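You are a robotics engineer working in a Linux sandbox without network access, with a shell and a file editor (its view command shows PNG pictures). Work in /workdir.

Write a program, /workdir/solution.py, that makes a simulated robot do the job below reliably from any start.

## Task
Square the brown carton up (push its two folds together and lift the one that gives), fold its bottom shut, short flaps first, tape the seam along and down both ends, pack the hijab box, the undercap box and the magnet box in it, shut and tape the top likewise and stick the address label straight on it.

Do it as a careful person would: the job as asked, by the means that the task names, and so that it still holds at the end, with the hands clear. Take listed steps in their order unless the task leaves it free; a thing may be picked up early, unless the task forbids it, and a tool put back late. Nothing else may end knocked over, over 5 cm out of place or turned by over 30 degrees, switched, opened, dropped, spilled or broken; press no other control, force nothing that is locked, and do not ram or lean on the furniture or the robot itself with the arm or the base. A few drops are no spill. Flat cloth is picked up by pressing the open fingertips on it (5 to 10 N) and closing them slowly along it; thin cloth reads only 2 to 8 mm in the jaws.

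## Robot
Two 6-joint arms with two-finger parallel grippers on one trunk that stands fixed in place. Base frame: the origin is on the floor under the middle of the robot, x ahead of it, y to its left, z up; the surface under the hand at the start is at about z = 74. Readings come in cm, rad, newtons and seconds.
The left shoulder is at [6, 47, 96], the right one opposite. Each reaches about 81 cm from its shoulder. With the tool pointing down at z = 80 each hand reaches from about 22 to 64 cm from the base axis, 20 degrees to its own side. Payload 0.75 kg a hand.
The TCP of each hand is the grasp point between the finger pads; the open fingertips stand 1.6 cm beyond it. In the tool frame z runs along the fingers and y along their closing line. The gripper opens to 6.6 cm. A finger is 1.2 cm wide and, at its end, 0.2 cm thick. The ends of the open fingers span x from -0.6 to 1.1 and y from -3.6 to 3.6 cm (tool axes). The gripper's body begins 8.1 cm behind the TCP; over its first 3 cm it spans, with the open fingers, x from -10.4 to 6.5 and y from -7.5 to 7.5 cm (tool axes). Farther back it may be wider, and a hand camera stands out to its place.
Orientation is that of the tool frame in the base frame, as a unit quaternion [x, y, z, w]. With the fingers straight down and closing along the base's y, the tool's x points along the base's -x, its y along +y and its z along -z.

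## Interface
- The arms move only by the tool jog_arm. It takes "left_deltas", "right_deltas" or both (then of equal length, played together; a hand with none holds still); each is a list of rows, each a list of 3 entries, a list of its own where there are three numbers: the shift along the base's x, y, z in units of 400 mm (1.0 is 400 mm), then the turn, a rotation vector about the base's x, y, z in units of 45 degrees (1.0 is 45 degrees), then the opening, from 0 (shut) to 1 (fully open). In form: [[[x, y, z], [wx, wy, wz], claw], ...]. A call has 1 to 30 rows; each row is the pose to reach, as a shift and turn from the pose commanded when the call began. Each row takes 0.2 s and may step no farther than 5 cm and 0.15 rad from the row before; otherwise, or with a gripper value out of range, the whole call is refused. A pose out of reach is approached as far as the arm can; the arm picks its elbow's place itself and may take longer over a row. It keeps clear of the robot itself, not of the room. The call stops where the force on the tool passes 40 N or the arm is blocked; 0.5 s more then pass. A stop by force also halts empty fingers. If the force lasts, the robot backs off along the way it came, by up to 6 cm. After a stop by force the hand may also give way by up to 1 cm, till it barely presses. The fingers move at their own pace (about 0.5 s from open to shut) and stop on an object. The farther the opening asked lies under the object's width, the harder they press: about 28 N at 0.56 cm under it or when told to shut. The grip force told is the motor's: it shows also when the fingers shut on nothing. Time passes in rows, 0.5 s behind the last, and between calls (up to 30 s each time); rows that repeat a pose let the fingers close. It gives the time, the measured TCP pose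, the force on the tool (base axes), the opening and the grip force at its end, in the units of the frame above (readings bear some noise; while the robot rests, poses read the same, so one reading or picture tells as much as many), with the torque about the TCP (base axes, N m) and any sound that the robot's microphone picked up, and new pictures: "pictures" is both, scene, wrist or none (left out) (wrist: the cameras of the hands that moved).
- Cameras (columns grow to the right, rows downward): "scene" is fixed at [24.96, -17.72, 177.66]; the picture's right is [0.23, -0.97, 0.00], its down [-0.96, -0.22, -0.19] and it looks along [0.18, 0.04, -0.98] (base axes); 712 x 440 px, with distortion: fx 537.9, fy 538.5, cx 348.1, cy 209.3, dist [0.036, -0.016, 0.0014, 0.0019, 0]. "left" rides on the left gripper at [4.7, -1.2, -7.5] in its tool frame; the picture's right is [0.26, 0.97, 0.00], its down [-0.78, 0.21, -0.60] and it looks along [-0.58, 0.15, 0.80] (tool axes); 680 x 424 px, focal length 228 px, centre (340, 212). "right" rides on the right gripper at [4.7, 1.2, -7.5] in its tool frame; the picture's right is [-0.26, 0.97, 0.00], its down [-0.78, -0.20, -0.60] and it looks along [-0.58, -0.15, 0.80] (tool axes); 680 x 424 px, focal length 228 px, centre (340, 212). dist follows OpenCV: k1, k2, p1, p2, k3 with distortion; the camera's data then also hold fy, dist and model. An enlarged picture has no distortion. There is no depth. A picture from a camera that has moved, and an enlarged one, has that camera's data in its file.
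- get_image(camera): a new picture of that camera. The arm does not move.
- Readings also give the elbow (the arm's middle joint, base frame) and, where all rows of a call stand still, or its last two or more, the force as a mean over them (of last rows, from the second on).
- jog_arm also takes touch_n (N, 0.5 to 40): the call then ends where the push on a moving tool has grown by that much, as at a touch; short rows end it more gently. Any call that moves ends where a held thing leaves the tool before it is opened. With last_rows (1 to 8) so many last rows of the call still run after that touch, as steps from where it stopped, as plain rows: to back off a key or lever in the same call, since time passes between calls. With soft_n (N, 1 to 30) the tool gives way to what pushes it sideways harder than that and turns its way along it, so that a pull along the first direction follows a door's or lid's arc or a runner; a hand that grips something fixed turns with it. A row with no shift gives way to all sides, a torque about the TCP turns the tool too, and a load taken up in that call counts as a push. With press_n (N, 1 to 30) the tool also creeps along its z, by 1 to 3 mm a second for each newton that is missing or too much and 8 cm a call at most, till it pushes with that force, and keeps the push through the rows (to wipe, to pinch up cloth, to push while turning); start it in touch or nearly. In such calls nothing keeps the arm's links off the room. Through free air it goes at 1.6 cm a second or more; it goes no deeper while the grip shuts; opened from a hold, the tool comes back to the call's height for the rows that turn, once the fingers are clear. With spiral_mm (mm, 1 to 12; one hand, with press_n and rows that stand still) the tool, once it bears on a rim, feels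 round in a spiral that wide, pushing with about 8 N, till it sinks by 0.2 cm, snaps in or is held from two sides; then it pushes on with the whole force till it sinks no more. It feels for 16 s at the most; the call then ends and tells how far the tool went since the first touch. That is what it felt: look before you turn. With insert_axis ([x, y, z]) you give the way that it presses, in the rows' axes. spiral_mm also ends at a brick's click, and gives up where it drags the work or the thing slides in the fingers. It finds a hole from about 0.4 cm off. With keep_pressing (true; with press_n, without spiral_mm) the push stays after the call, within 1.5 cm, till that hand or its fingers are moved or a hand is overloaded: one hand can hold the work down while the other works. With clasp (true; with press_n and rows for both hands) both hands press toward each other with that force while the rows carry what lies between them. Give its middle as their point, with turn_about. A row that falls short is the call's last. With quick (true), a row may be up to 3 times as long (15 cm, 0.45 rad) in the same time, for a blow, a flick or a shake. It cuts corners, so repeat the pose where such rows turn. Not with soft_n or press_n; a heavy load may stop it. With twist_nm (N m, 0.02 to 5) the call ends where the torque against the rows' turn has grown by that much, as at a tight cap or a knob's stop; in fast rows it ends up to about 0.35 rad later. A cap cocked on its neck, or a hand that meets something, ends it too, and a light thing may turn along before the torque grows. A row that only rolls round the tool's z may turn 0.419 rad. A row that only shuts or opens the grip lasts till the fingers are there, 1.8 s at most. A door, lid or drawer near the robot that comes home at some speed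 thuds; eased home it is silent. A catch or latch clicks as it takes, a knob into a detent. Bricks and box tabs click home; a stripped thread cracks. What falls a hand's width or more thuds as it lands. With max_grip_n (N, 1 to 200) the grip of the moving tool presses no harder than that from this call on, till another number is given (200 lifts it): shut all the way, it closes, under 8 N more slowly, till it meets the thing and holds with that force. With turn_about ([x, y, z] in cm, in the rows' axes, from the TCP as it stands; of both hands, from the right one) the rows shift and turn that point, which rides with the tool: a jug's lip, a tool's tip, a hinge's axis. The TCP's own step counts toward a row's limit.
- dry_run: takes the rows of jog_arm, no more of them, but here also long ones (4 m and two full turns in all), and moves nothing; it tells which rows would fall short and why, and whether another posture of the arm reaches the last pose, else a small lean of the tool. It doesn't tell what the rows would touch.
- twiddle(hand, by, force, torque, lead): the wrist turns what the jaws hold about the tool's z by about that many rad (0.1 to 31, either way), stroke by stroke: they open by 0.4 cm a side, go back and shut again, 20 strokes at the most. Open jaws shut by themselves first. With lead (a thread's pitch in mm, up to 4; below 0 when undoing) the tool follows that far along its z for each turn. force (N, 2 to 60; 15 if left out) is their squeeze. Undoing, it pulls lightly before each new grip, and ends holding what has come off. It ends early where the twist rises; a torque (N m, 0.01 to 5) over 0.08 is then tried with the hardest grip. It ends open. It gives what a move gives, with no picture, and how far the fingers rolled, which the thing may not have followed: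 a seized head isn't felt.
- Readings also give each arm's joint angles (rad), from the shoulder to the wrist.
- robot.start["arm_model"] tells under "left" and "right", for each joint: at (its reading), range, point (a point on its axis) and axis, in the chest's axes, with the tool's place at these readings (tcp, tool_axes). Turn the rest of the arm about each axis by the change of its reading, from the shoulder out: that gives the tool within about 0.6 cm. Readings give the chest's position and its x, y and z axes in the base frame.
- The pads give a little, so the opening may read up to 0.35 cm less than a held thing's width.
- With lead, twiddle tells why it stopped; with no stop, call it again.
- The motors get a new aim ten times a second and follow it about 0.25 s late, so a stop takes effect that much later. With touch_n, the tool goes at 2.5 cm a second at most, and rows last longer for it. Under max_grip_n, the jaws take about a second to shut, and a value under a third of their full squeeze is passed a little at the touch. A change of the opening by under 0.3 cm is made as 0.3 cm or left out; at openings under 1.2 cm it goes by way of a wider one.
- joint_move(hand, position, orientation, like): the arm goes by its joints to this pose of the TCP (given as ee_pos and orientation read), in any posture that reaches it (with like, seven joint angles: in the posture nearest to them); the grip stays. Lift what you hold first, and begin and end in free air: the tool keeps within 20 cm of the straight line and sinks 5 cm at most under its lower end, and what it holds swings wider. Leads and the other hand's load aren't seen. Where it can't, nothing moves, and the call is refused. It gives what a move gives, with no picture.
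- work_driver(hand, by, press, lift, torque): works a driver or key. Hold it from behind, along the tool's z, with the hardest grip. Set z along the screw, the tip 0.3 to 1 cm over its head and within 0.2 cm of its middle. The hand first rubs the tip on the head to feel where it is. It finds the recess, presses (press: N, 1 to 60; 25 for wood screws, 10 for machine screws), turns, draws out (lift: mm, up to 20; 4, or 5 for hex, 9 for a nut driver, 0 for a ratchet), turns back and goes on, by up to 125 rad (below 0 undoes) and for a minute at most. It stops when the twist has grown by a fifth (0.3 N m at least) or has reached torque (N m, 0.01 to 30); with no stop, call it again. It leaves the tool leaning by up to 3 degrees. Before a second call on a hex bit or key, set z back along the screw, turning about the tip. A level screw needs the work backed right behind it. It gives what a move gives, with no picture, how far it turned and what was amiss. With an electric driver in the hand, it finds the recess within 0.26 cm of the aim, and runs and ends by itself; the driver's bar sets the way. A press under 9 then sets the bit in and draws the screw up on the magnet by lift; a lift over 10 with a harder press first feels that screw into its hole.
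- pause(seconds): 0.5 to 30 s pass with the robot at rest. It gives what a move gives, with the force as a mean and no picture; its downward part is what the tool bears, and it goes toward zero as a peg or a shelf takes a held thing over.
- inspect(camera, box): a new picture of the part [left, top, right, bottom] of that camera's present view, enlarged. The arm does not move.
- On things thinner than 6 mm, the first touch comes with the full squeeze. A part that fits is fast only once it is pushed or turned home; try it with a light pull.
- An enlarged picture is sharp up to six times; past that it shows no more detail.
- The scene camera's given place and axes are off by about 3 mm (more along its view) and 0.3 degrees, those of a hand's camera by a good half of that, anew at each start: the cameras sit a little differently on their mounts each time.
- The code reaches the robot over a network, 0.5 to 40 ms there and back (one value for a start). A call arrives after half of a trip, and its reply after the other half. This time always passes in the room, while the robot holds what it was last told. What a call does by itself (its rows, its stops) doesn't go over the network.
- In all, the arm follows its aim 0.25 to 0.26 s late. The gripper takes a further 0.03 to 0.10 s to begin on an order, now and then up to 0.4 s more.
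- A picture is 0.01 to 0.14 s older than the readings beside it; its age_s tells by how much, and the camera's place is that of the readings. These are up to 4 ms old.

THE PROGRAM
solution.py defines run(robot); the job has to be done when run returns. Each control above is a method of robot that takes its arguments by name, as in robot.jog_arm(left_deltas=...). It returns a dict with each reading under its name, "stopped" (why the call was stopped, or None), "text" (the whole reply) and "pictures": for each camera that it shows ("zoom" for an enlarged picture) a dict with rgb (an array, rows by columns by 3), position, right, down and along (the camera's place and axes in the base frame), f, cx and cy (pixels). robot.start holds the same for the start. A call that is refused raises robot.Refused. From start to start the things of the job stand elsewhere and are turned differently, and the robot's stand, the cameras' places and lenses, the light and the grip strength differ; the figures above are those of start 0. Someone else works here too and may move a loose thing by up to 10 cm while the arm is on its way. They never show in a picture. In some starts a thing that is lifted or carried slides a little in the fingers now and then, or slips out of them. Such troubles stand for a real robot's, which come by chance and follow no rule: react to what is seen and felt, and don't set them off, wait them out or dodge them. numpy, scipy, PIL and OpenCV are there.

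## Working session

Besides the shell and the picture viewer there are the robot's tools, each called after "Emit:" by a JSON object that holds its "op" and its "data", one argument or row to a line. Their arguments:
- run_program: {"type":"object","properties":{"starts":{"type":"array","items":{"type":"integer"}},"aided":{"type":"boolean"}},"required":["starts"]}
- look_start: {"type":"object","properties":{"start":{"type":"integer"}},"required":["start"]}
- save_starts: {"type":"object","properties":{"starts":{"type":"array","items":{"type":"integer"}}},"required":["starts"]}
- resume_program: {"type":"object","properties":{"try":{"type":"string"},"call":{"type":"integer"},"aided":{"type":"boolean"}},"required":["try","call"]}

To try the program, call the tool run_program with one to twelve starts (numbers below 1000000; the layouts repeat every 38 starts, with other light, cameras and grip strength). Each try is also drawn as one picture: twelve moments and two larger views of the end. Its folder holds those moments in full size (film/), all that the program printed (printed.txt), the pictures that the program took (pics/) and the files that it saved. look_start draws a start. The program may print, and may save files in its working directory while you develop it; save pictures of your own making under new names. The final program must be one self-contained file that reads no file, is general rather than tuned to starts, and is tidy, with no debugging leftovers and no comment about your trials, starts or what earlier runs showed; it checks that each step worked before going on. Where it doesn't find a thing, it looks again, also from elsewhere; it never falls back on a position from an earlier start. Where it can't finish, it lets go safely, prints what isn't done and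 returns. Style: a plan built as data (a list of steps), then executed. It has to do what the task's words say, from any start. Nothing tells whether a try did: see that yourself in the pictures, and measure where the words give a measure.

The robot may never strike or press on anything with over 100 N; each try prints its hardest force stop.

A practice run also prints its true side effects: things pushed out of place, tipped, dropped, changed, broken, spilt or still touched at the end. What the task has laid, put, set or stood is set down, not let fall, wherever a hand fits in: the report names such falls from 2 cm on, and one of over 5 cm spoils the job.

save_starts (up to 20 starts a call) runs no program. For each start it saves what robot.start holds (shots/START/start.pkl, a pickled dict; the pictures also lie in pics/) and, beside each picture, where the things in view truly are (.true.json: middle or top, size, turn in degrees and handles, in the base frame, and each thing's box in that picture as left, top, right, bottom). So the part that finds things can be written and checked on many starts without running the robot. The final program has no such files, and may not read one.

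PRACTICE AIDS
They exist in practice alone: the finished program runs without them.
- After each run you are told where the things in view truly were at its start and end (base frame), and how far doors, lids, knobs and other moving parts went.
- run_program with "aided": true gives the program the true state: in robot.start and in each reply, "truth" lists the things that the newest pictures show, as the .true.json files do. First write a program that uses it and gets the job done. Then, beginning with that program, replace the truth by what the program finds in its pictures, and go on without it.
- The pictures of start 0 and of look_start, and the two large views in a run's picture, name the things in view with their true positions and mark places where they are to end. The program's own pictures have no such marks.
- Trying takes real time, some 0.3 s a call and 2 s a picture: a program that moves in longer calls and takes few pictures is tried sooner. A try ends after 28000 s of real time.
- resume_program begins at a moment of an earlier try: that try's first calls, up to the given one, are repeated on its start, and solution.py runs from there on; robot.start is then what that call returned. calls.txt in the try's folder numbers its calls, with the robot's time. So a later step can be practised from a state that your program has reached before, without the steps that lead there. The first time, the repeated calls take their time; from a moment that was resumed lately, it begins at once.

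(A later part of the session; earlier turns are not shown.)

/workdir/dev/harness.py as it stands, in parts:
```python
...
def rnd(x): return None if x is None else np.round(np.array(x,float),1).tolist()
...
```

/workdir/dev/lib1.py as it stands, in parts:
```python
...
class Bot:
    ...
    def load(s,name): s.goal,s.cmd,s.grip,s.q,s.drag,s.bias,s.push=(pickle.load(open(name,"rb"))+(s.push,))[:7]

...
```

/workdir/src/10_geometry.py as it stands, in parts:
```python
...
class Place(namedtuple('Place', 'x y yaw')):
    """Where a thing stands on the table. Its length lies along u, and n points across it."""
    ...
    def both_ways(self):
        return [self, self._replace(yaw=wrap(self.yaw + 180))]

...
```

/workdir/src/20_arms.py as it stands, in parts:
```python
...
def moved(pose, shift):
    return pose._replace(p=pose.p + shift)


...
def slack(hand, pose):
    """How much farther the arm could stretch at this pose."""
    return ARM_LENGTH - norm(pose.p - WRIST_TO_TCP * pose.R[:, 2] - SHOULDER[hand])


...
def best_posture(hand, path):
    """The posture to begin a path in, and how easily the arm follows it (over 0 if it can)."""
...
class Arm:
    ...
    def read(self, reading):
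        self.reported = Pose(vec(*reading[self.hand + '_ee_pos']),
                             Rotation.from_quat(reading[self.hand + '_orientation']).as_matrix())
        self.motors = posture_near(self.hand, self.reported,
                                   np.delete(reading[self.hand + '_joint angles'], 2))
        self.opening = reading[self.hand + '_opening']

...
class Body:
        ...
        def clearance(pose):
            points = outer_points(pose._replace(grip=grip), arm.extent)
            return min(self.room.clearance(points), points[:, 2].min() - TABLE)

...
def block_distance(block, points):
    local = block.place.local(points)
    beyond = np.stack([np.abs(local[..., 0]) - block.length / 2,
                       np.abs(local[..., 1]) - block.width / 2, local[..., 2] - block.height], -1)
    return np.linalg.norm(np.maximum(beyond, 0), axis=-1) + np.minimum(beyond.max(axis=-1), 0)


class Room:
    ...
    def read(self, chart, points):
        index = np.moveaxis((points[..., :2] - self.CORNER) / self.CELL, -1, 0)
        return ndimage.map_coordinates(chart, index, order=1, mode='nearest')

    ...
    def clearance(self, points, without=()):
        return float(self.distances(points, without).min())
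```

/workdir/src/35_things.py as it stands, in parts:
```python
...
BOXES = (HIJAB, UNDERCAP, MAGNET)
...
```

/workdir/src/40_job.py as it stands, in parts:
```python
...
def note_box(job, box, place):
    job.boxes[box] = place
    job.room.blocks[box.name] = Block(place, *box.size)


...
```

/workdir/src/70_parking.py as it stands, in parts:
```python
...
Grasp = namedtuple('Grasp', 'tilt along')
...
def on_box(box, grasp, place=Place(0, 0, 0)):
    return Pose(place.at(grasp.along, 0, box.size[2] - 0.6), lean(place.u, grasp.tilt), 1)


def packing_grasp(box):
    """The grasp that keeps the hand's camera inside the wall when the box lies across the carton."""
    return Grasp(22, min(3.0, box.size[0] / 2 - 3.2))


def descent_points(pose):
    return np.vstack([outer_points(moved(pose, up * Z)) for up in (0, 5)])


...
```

```bash
cd /workdir; cat src/75_boxes.py;  ./lg 185_start15 170 | sed -n '/>> 2/,/>> 3/p' | grep -v "^   flat" | head -20
```

```text
# --------------------------------------------------------------------------------------------
# Moving and packing the boxes
# --------------------------------------------------------------------------------------------

BOX_WEIGHT, BOX_GRIP = 1.0, 20
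FLOOR = 0.35


# A box in the left hand: the TCP's pose in its axes, where it stood, and how its top looked then.
Load = namedtuple('Load', 'box hold origin lettering')


def holds_box(job, box):
    return abs(job.left.opening - box.size[1] + 0.1) < 0.45


def look_closely(job, box, place, doubt):
    """The box's place as the left hand's camera sees it, if it is still about there.

    That camera tells the place along the box, whose ends it sees at a slant, only within a doubt.
    """
    seen = fit_box(job.wrist_view(job.left), box, place, doubt, 18)
    if not seen:
        return None
    along, across, _ = place.local(seen[0].at())
    if abs(along) > doubt or not seen[0].near(place.shifted(along), 1.8, 15):
        return None
    return place.shifted(np.clip(along, -0.4, 0.4), across)._replace(yaw=seen[0].yaw)


def hover_over(job, box, grasp, place):
    """Brings the open left hand over a box. Gives the box's place as the hand sees it."""
    body, arm, pose = job.body, job.left, on_box(box, grasp, place)
    for doubt in (1.8, 4):
        body.reach(arm, moved(pose, 7 * Z), pose)
        body.shift(arm, -2.5 * Z)
        body.settle(arm)
        seen = look_closely(job, box, place, doubt)
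        if seen:
            return seen
        body.shift(arm, 5 * Z)
        find_box(job, box)
        if not job.boxes[box].near(place, 0.8, 6):
            break
    raise Trouble(f'the {box.name} is no longer where it was')


def lettering(view, pose, box, hold):
    """The print on top of a held box as the hand's camera shows it if the box sits like that."""
    length, width, height = box.size
    points = seen_on(grid((-length / 2, length / 2), (0.6 - width / 2, width / 2 - 0.6), height, 0.15), hold, pose)
    light = view.sample(view.light, points)
    pattern = ((ndimage.gaussian_filter(light, 1.2) - ndimage.gaussian_filter(light, 4))
               * ndimage.minimum_filter(view.inside(view.project(points)), 9))
    return pattern / (norm(pattern) + 1e-6)


def take_box(job, box, grasp, place):
    body, arm, place = job.body, job.left, hover_over(job, box, grasp, place)
    pose = on_box(box, grasp, place)
    body.go(arm, moved(pose, 3 * Z), speed=1)
    body.settle(arm)
    body.go(arm, pose, speed=1)
    if arm.lag()[2] < -0.9:
        body.shift(arm, 7 * Z)
        raise Trouble(f'the fingers do not get round the {box.name}')
    body.go(arm, Pose(grip=0), hold=7, max_grip_n=BOX_GRIP)
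    hold = Pose(place.local(arm.pose.p) * (1, 0, 1), on_box(box, grasp).R)
    corners = np.vstack(cuboid(box.size)[1:])
    arm.carry(-hold.p @ hold.R, BOX_WEIGHT, (box.size[2] / 2 * Z - hold.p) @ hold.R, (corners - hold.p) @ hold.R)
    del job.room.blocks[box.name]
    job.held = Load(box, hold, place, lettering(job.wrist_view(arm), arm.pose, box, hold))
    body.shift(arm, 7 * Z, speed=1.2, may_stop=True)
    if not holds_box(job, box):
        raise Trouble(f'the {box.name} does not come up')


def hold_now(job):
    """The TCP's pose in the axes of the held box, which may have slid between the fingers."""
    (box, hold, _, before), arm = job.held, job.left
    if not holds_box(job, box):
        raise Trouble(f'the {box.name} has slipped out of the fingers')
    view = job.wrist_view(arm)

    def merit(other):
        change = norm(other.p - hold.p) + 6 * norm(rotvec(other.R @ hold.R.T))
        return float((lettering(view, arm.pose, box, other) * before).sum()) - 0.03 * change

    seen, match = best_hold(hold, merit, np.arange(-2.4, 2.5, 0.4), (0, 0.3, 0.6, 0.9), range(-28, 29, 4))
    log('   hold_now', box.name, rnd(seen.p - hold.p), rnd(np.degrees(rotvec(seen.R @ hold.R.T))[1]), round(match, 2))
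    return seen if match > 0.4 else hold


def holding_at(hold, base, axes):
    """The pose that gives the held box these axes, with the middle of its base at a point."""
    return Pose(base + axes @ hold.p, axes @ hold.R)


def let_go(job):
    job.left.empty()
    job.held = None
    job.body.go(job.left, job.left.pose, Pose(grip=1), hold=4)


def set_box_down(job, goal):
    body, arm, box = job.body, job.left, job.held.box
    pose = holding_at(job.held.hold, goal.at(), goal.axes)
    body.reach(arm, moved(pose, 7 * Z), pose)
    pose = holding_at(hold_now(job), goal.at(), goal.axes)
    body.go(arm, moved(pose, 5 * Z))
    body.settle(arm)
    body.go(arm, moved(pose, -0.5 * Z), speed=1)
    let_go(job)
    note_box(job, box, goal)
    body.shift(arm, 8 * Z, speed=2)


def nudge_box(job, arm, pose, nudge):
    body, end, way = job.body, moved(pose, nudge.shift), unit(nudge.shift)
    job.stand_clear(arms=[other for other in body.arms if other is not arm])
    body.reach(arm, moved(pose, 8 * Z), pose, end)
    body.go(arm, moved(pose, 4 * Z))
    body.settle(arm)
    body.go(arm, pose, speed=1)
    if arm.lag()[2] > -0.9:
        body.go(arm, Pose(push=-nudge.press * Z), end._replace(push=-nudge.press * Z + 2 * way), speed=0.8)
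    body.go(arm, Pose(push=ZERO), Pose(arm.goal.p + 8 * Z - way), speed=2)


def choose_parking(job, boxes):
    """Chooses the places for the work on the carton. Gives the moves of boxes that they call for."""
    standing = [job.standing] if job.rim else standing_places(job)
    for margin in (1, 0):
        flipping = [job.flipping] if job.rim == UPRIGHT else flipping_places(job, 0.7 + 0.8 * margin)
        for job.flipping, job.standing in itertools.product(flipping, standing):
            moves = Parking(job, boxes, margin).plan()
            if moves is not None:
                return moves
    raise Trouble('there is no room for the boxes beside the carton')


def boxes_stayed(job):
    """Looks for the boxes, and tells whether they are where they were left, out of the way."""
    noted, needed = dict(job.boxes), needed_points(job)
    find_boxes(job)
    return all(job.boxes[box].near(place, 2, 20) and block_distance(job.room.blocks[box.name], needed).min() > 0.2
               for box, place in noted.items())


def make_room(job):
    """Brings the boxes out of the way of the work on the carton, and within reach to be packed."""
    find_boxes(job)
    for _ in range(7):
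        stuck = [box for box, place in job.boxes.items()
                 if not any(possible_grasps(job, box, place, MOVABLE[1:]))]
        nudging = next(filter(None, (nudging_plan(job, box) for box in stuck)), None)
        if nudging:
            nudge_box(job, *nudging)
            find_boxes(job)
            continue
        moves = choose_parking(job, [box for box in job.boxes if box not in stuck])
        for box, grasp, start, goal in moves:
            take_box(job, box, grasp, start)
            set_box_down(job, goal)
        if (not moves or boxes_stayed(job)) and not stuck:
            return
    raise Trouble('a box is out of reach')


def keep_room(job):
    if not boxes_stayed(job):
        make_room(job)


def packing_path(job, box, hold, level):
    """The held box's way down into the middle of the carton, where it lies across it.

    The hand leans as far as it must to reach, so that the box lands on its near lower edge.
    """
    place, half = job.carton, box.size[1] / 2

    def pose(way, up):
        for angle in range(0, 41):
            axes = turn(-place.n, angle) @ way.axes
            edge = place.at(-half + 0.22 * min(max(angle - 17, 0), up * 3), 0, level + up)
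            leaning = holding_at(hold, edge + half * turn(-place.n, angle) @ place.u, axes)
            if slack('left', leaning) > 3.6:
                break
        return leaning

    paths = [[pose(way, up) for up in np.linspace(20 - level, 0, 9)]
             for way in place._replace(yaw=place.yaw - 90).both_ways()]
    paths.sort(key=lambda path: abs(path[-1].R[:, 2] @ place.u))
    return max(paths, key=lambda path: min(-0.02, best_posture('left', path)[1]))


def pack(job, box):
    """Lays a box across the middle of the carton, on the boxes that are in it."""
    body, arm, grasp = job.body, job.left, packing_grasp(box)
    level = FLOOR + sum(other.size[2] for other in BOXES if other not in job.boxes)
    shift_carton(job, job.standing, 2.5, 7)
    for _ in range(2):
        find_box(job, box)
        ways = [way for way in job.boxes[box].both_ways()
                if can_reach(job, on_box(box, grasp, way), [box.name], 0.1)]
        if ways:
            break
        make_room(job)
    else:
        raise Trouble(f'the hand cannot take the {box.name} to pack it')
    take_box(job, box, grasp, ways[0])
    body.reach(arm, *packing_path(job, box, job.held.hold, level))
    confirm_carton(job)
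    hold = hold_now(job)
    if not same_hold(hold, job.held.hold, 1.8, 15):
        raise Trouble(f'the {box.name} has slid in the fingers')
    path = packing_path(job, box, hold, level)
    body.go(arm, *path[:3], speed=1.5)
    body.settle(arm, times=2)
    body.go(arm, *path[3:], moved(path[-1], -0.4 * Z), speed=0.8)
    let_go(job)
    body.go(arm, *path[-2::-1], speed=1.5)
    across = job.carton._replace(yaw=job.carton.yaw + 90)
    seen, _ = job.find(f'{box.name} in the carton', lambda view: fit_box(view, box, across, 3, 15, level),
                       across.at(up=level), 12)
    log('   packed', rnd(job.carton.local(seen.at())), round(seen.yaw - across.yaw))
    del job.boxes[box]
>> 2 square the carton up call 156 t=238
   lying None TRUE [34.1 -10.5 -85] {rw: 2 lw: 2 bw: 178} (77.4 17)
   lying None TRUE [41.4 -9.4 -91] {lw: 49 rw: 49 bw: 131} (74.2 0)
   lying ([42.2 -9.1 -93.2] 50) TRUE [41.9 -9.5 -92] {lw: 49 rw: 49 bw: 131} (74.2 0)
   lying ([41.6 -12.5 -91] 93) TRUE [41.3 -12.9 -92] {bbf: 0 bw: 87 rw: 93 fbf: 1} (74.2 0)
>> 3 stand the carton bottom up call 316 t=538
```

```bash
cd /workdir; cat > dev/off.py <<'E'
import sys,glob,pickle,time,numpy as np,cv2
src='\n\n'.join(open(f).read() for f in sorted(glob.glob('/workdir/src/[0-9]*.py'))); log=lambda *a:None; rnd=lambda x:np.round(np.array(x,float),1).tolist(); exec(src)
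class U(pickle.Unpickler):
    def persistent_load(s,n): return globals().get(n) or type(n,(),{})
def state(run,i): return U(open(f'/workdir/runs/{run}/state_s{i}.pkl','rb')).load()[1]
E
cat > dev/t97.py <<'E'
exec(open('/workdir/dev/off.py').read())
job=state('185_start15',11)
print({k:(rnd(b.place),round(b.length,1),round(b.width,1),round(b.height,1)) for k,b in job.room.blocks.items()},job.flaps,job.standing)
for b,p in zip(BOXES,[(51.3,9.8,175.9),(48.2,18.2,61.3),(51.3,26,150.4)]): note_box(job,b,Place(*p))
box=BOXES[0]; print(box.size)
for way in job.boxes[box].both_ways():
  for g in [packing_grasp(box),Grasp(22,2),Grasp(22,4),Grasp(28,3),Grasp(15,3)]:
    pose=on_box(box,g,way); pts=descent_points(pose)
    print(g,round(slack('left',pose),1),round(best_posture('left',[moved(pose,6*Z),pose])[1],2),{k:round(block_distance(b,pts).min(),1) for k,b in job.room.blocks.items()},round(job.room.clearance(pts,list(job.room.blocks)),1))
E
python dev/t97.py; sed -n 1,26p src/35_things.py; sed -n 190,293p src/40_job.py
```

```text
{'platform': ([0.0, 0.0, 0.0], 42, 140, 10.5), 'carton': ([34.7, -6.4, -47.2], 22.6, 24.3, 18.0), 'gun': ([59.0, -49.9, 14.7], 19, 12.5, 5.8), 'gun handle': ([44.5, -55.1, 14.7], 13.5, 3.2, 4.2), 'feeder': ([63.9, 19.6, -0.6], 12, 12, 7.5), 'label': ([61.3, 19.7, -0.6], 11.4, 7.6, 7.5), 'magnet box': ([51.7, 26.7, 152.3], 6.5, 4.5, 2.6), 'undercap box': ([48.2, 18.1, 60.9], 10.0, 5.0, 3.4), 'hijab box': ([51.3, 9.8, 177.0], 13.5, 5.5, 3.8)} Flaps(near=-36, right=0, far=-30, left=-12, shear=0) Place(x=37, y=-4, yaw=-49)
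(13.5, 5.5, 3.8)
Grasp(tilt=22, along=3.0) -1.7 -0.55 {'platform': np.float64(21.0), 'carton': np.float64(2.9), 'gun': np.float64(45.9), 'gun handle': np.float64(54.4), 'feeder': np.float64(2.0), 'label': np.float64(2.3), 'magnet box': np.float64(7.5), 'undercap box': np.float64(-0.6), 'hijab box': np.float64(0.7)} 15.9
Grasp(tilt=22, along=2) -2.6 -0.63 {'platform': np.float64(21.9), 'carton': np.float64(3.5), 'gun': np.float64(45.6), 'gun handle': np.float64(54.3), 'feeder': np.float64(1.9), 'label': np.float64(1.3), 'magnet box': np.float64(7.5), 'undercap box': np.float64(-0.2), 'hijab box': np.float64(0.7)} 16.0
Grasp(tilt=22, along=4) -0.9 -0.47 {'platform': np.float64(20.0), 'carton': np.float64(2.2), 'gun': np.float64(46.3), 'gun handle': np.float64(54.4), 'feeder': np.float64(2.5), 'label': np.float64(3.3), 'magnet box': np.float64(7.5), 'undercap box': np.float64(-0.6), 'hijab box': np.float64(0.7)} 15.9
Grasp(tilt=28, along=3) -3.4 -0.7 {'platform': np.float64(22.3), 'carton': np.float64(3.7), 'gun': np.float64(45.5), 'gun handle': np.float64(54.3), 'feeder': np.float64(1.9), 'label': np.float64(2.0), 'magnet box': np.float64(7.3), 'undercap box': np.float64(-0.6), 'hijab box': np.float64(0.7)} 15.5
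Grasp(tilt=15, along=3) 0.2 -0.37 {'platform': np.float64(19.5), 'carton': np.float64(1.9), 'gun': np.float64(46.3), 'gun handle': np.float64(54.5), 'feeder': np.float64(2.3), 'label': np.float64(2.8), 'magnet box': np.float64(7.7), 'undercap box': np.float64(-0.6), 'hijab box': np.float64(0.7)} 16.1
Grasp(tilt=22, along=3.0) 5.6 0.18 {'platform': np.float64(23.6), 'carton': np.float64(3.5), 'gun': np.float64(46.1), 'gun handle': np.float64(54.5), 'feeder': np.float64(2.1), 'label': np.float64(0.9), 'magnet box': np.float64(7.5), 'undercap box': np.float64(2.6), 'hijab box': np.float64(0.7)} 15.7
Grasp(tilt=22, along=2) 6.4 0.22 {'platform': np.float64(22.6), 'carton': np.float64(2.8), 'gun': np.float64(46.5), 'gun handle': np.float64(54.6), 'feeder': np.float64(3.1), 'label': np.float64(1.2), 'magnet box': np.float64(7.7), 'undercap box': np.float64(1.8), 'hijab box': np.float64(0.8)} 15.6
Grasp(tilt=22, along=4) 4.8 0.1 {'platform': np.float64(24.6), 'carton': np.float64(4.2), 'gun': np.float64(45.8), 'gun handle': np.float64(54.5), 'feeder': np.float64(1.1), 'label': np.float64(1.0), 'magnet box': np.float64(7.5), 'undercap box': np.float64(3.4), 'hijab box': np.float64(0.7)} 15.8
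Grasp(tilt=28, along=3) 7.1 0.23 {'platform': np.float64(22.3), 'carton': np.float64(2.3), 'gun': np.float64(46.4), 'gun handle': np.float64(54.6), 'feeder': np.float64(2.1), 'label': np.float64(0.9), 'magnet box': np.float64(7.5), 'undercap box': np.float64(2.3), 'hijab box': np.float64(0.7)} 15.4
Grasp(tilt=15, along=3) 3.7 -0.01 {'platform': np.float64(24.4), 'carton': np.float64(4.3), 'gun': np.float64(45.8), 'gun handle': np.float64(54.5), 'feeder': np.float64(1.9), 'label': np.float64(0.9), 'magnet box': np.float64(7.6), 'undercap box': np.float64(2.9), 'hijab box': np.float64(0.7)} 15.6
# --------------------------------------------------------------------------------------------
# The things of the job
# --------------------------------------------------------------------------------------------

Box = namedtuple('Box', 'name size colour')
HIJAB = Box('hijab box', (13.5, 5.5, 3.8), PINK)
UNDERCAP = Box('undercap box', (10.0, 5.0, 3.4), GREEN)
MAGNET = Box('magnet box', (6.5, 4.5, 2.6), BLUE)
BOXES = (HIJAB, UNDERCAP, MAGNET)

LABEL_SIZE = (11.4, 7.6)
FEEDER_HEIGHT = 7.5

# The carton's place is the middle of the wall that it lies on, or else of its footprint.
LENGTH, WIDTH, HEIGHT, FLAP = 22.0, 15.0, 10.1, 7.6
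END, SIDE = 11.3, 7.7
TUBE = HEIGHT / 2 + FLAP
BANDS = ((-TUBE, -HEIGHT / 2), (-HEIGHT / 2, HEIGHT / 2), (HEIGHT / 2, TUBE))

# The height of the long flaps' hinges as the carton stands on its open top flaps or on its bottom.
BOTTOM_UP, UPRIGHT = 17.65, 10.45

# How far each upper flap is folded in from upright, and how far the walls are out of square.
Flaps = namedtuple('Flaps', 'near right far left shear', defaults=(0,))
OPEN, AJAR, SHUT = Flaps(0, 0, 0, 0), Flaps(50, 85, 50, 85), Flaps(90, 90, 90, 90)

        options, sightings = showing_poses(job, arm), 0
        for _ in range(min(9, len(options))):
            gains = [np.linalg.det(calibration.surprise(calibration.rows(arm.hand, q, job.scene.eye)))
                     for _, q in options]
            pose, _ = options.pop(int(np.argmax(gains)))
            job.body.reach(arm, pose)
            job.body.go(arm, Pose())
            view = job.zoom(pose.p, 8)
            offset = fingertip_offset(view, arm.pose)
            if offset is not None:
                sightings += calibration.update(calibration.rows(arm.hand, arm.joints, view.eye),
                                                offset / 0.15)
            for each in job.body.arms:
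                each.offsets = calibration.state[calibration.JOINTS[each.hand]]
            job.camera_error = calibration.state[calibration.SHIFT], calibration.state[calibration.TWIST]
            if sightings == 5:
                break
        if sightings < 2:
            raise Trouble(f'the scene camera does not show the {arm.hand} fingertips')


def find_flat_carton(job):
    guess = job.carton or Place(43, -16, -100)
    job.carton = job.find('flat carton', lambda view: fit_flat_carton(view, guess, 18, 50),
                          vec(43, -20, TABLE), 22, wide=True)
    job.room.blocks['carton'] = Block(job.carton.shifted(WIDTH / 2), LENGTH + WIDTH, 2 * TUBE, 1.3)


def note_box(job, box, place):
    job.boxes[box] = place
    job.room.blocks[box.name] = Block(place, *box.size)


def find_box(job, box):
    if box in job.boxes:
        point, radius = job.boxes[box].at(), 16
    else:
        point, radius = vec(45, 15, TABLE), 22
    place = job.find(box.name, lambda view: spot_box(view, box), point, radius, wide=True)
    closer = fit_box(job.zoom(place.at(up=2), 9), box, place, 2, 90)
    note_box(job, box, closer[0] if closer else place)


def find_boxes(job):
    for box in job.boxes:
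        find_box(job, box)


def find_gun(job):
    guess = job.gun or Place(50, -50, 5)
    job.gun = job.find('tape gun', lambda view: fit_gun(view, guess, 16, 32) or spot_gun(view),
                       guess.at(), 18, wide=True)
    note_gun(job)


def note_gun(job):
    job.room.blocks['gun'] = Block(job.gun.shifted(6.5, -0.5), 19, 12.5, 5.8)
    job.room.blocks['gun handle'] = Block(job.gun.shifted(-8.8, -1.8), 13.5, 3.2, 4.2)


def find_label(job):
    point = job.label.at() if job.label else vec(60, 18, TABLE)
    job.label = job.find('address label', spot_label, point + FEEDER_HEIGHT * Z, 16, wide=True)
    job.room.blocks['feeder'] = Block(job.label.shifted(2.6), 12, 12, FEEDER_HEIGHT)
    job.room.blocks['label'] = Block(job.label, *LABEL_SIZE, FEEDER_HEIGHT)


def chart_table(job):
    """Finds the table's near edge, and what else stands on it."""
    job.stand_clear()
    view, room = job.look(), job.room
    room.blocks = {name: block for name, block in room.blocks.items() if name not in Room.UNSEEN}
    cells = room.cells()
    wood = view.sample(view.likeness(WOOD), cells) > 0.5
    lanes = wood[:, (cells[0, :, 1] > -50) & (cells[0, :, 1] < 25)]
    step = ndimage.correlate1d(lanes.mean(axis=1), [-1, -1, -1, 1, 1, 1])[:50]
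    room.edge = float(cells[np.argmax(step), 0, 0])
    known = np.any([hidden(block.place.local(cells), block.place.local(view.eye),
                           cuboid((block.length + 1.2, block.width + 1.2, block.height + 0.2)))
                    for block in room.blocks.values()], axis=0)
    seen = (view.sample(view.robot(), cells, outside=1.0) < 0.3) & (cells[..., 0] > room.edge + 1)
    bare = view.sample(view.likeness(BARE_TABLE), cells) > 0.5
    clutter = ndimage.binary_closing(~bare, iterations=2) & seen & ~known
    clutter = ndimage.binary_opening(ndimage.binary_fill_holes(clutter), np.ones((3, 3)))
    clutter &= (cells[..., 1] > job.gun.y - 4) | (cells[..., 0] > job.gun.x + 20)
    # The foot of a shiny thing mirrors the table, so only its upper part shows.
    behind = cells + (cells - view.eye) * 2 / (view.eye[2] - TABLE)
    clutter |= room.read(clutter.astype(float), behind) > 0.4
    free = ndimage.binary_closing(bare | known, iterations=1) & (cells[..., 0] > room.edge) & ~clutter
    sheets = ndimage.binary_closing(view.sample(view.likeness(WHITE), cells) > 0.5, iterations=3)
    room.chart(clutter, ndimage.binary_opening(sheets & clutter, iterations=6), free)


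def survey(job):
    job.stand_clear()
    job.look()
    calibrate(job)
    find_flat_carton(job)
    find_gun(job)
    find_label(job)
    for box in BOXES:
        find_box(job, box)
    chart_table(job)
    job.squaring = squaring_place(job)
```

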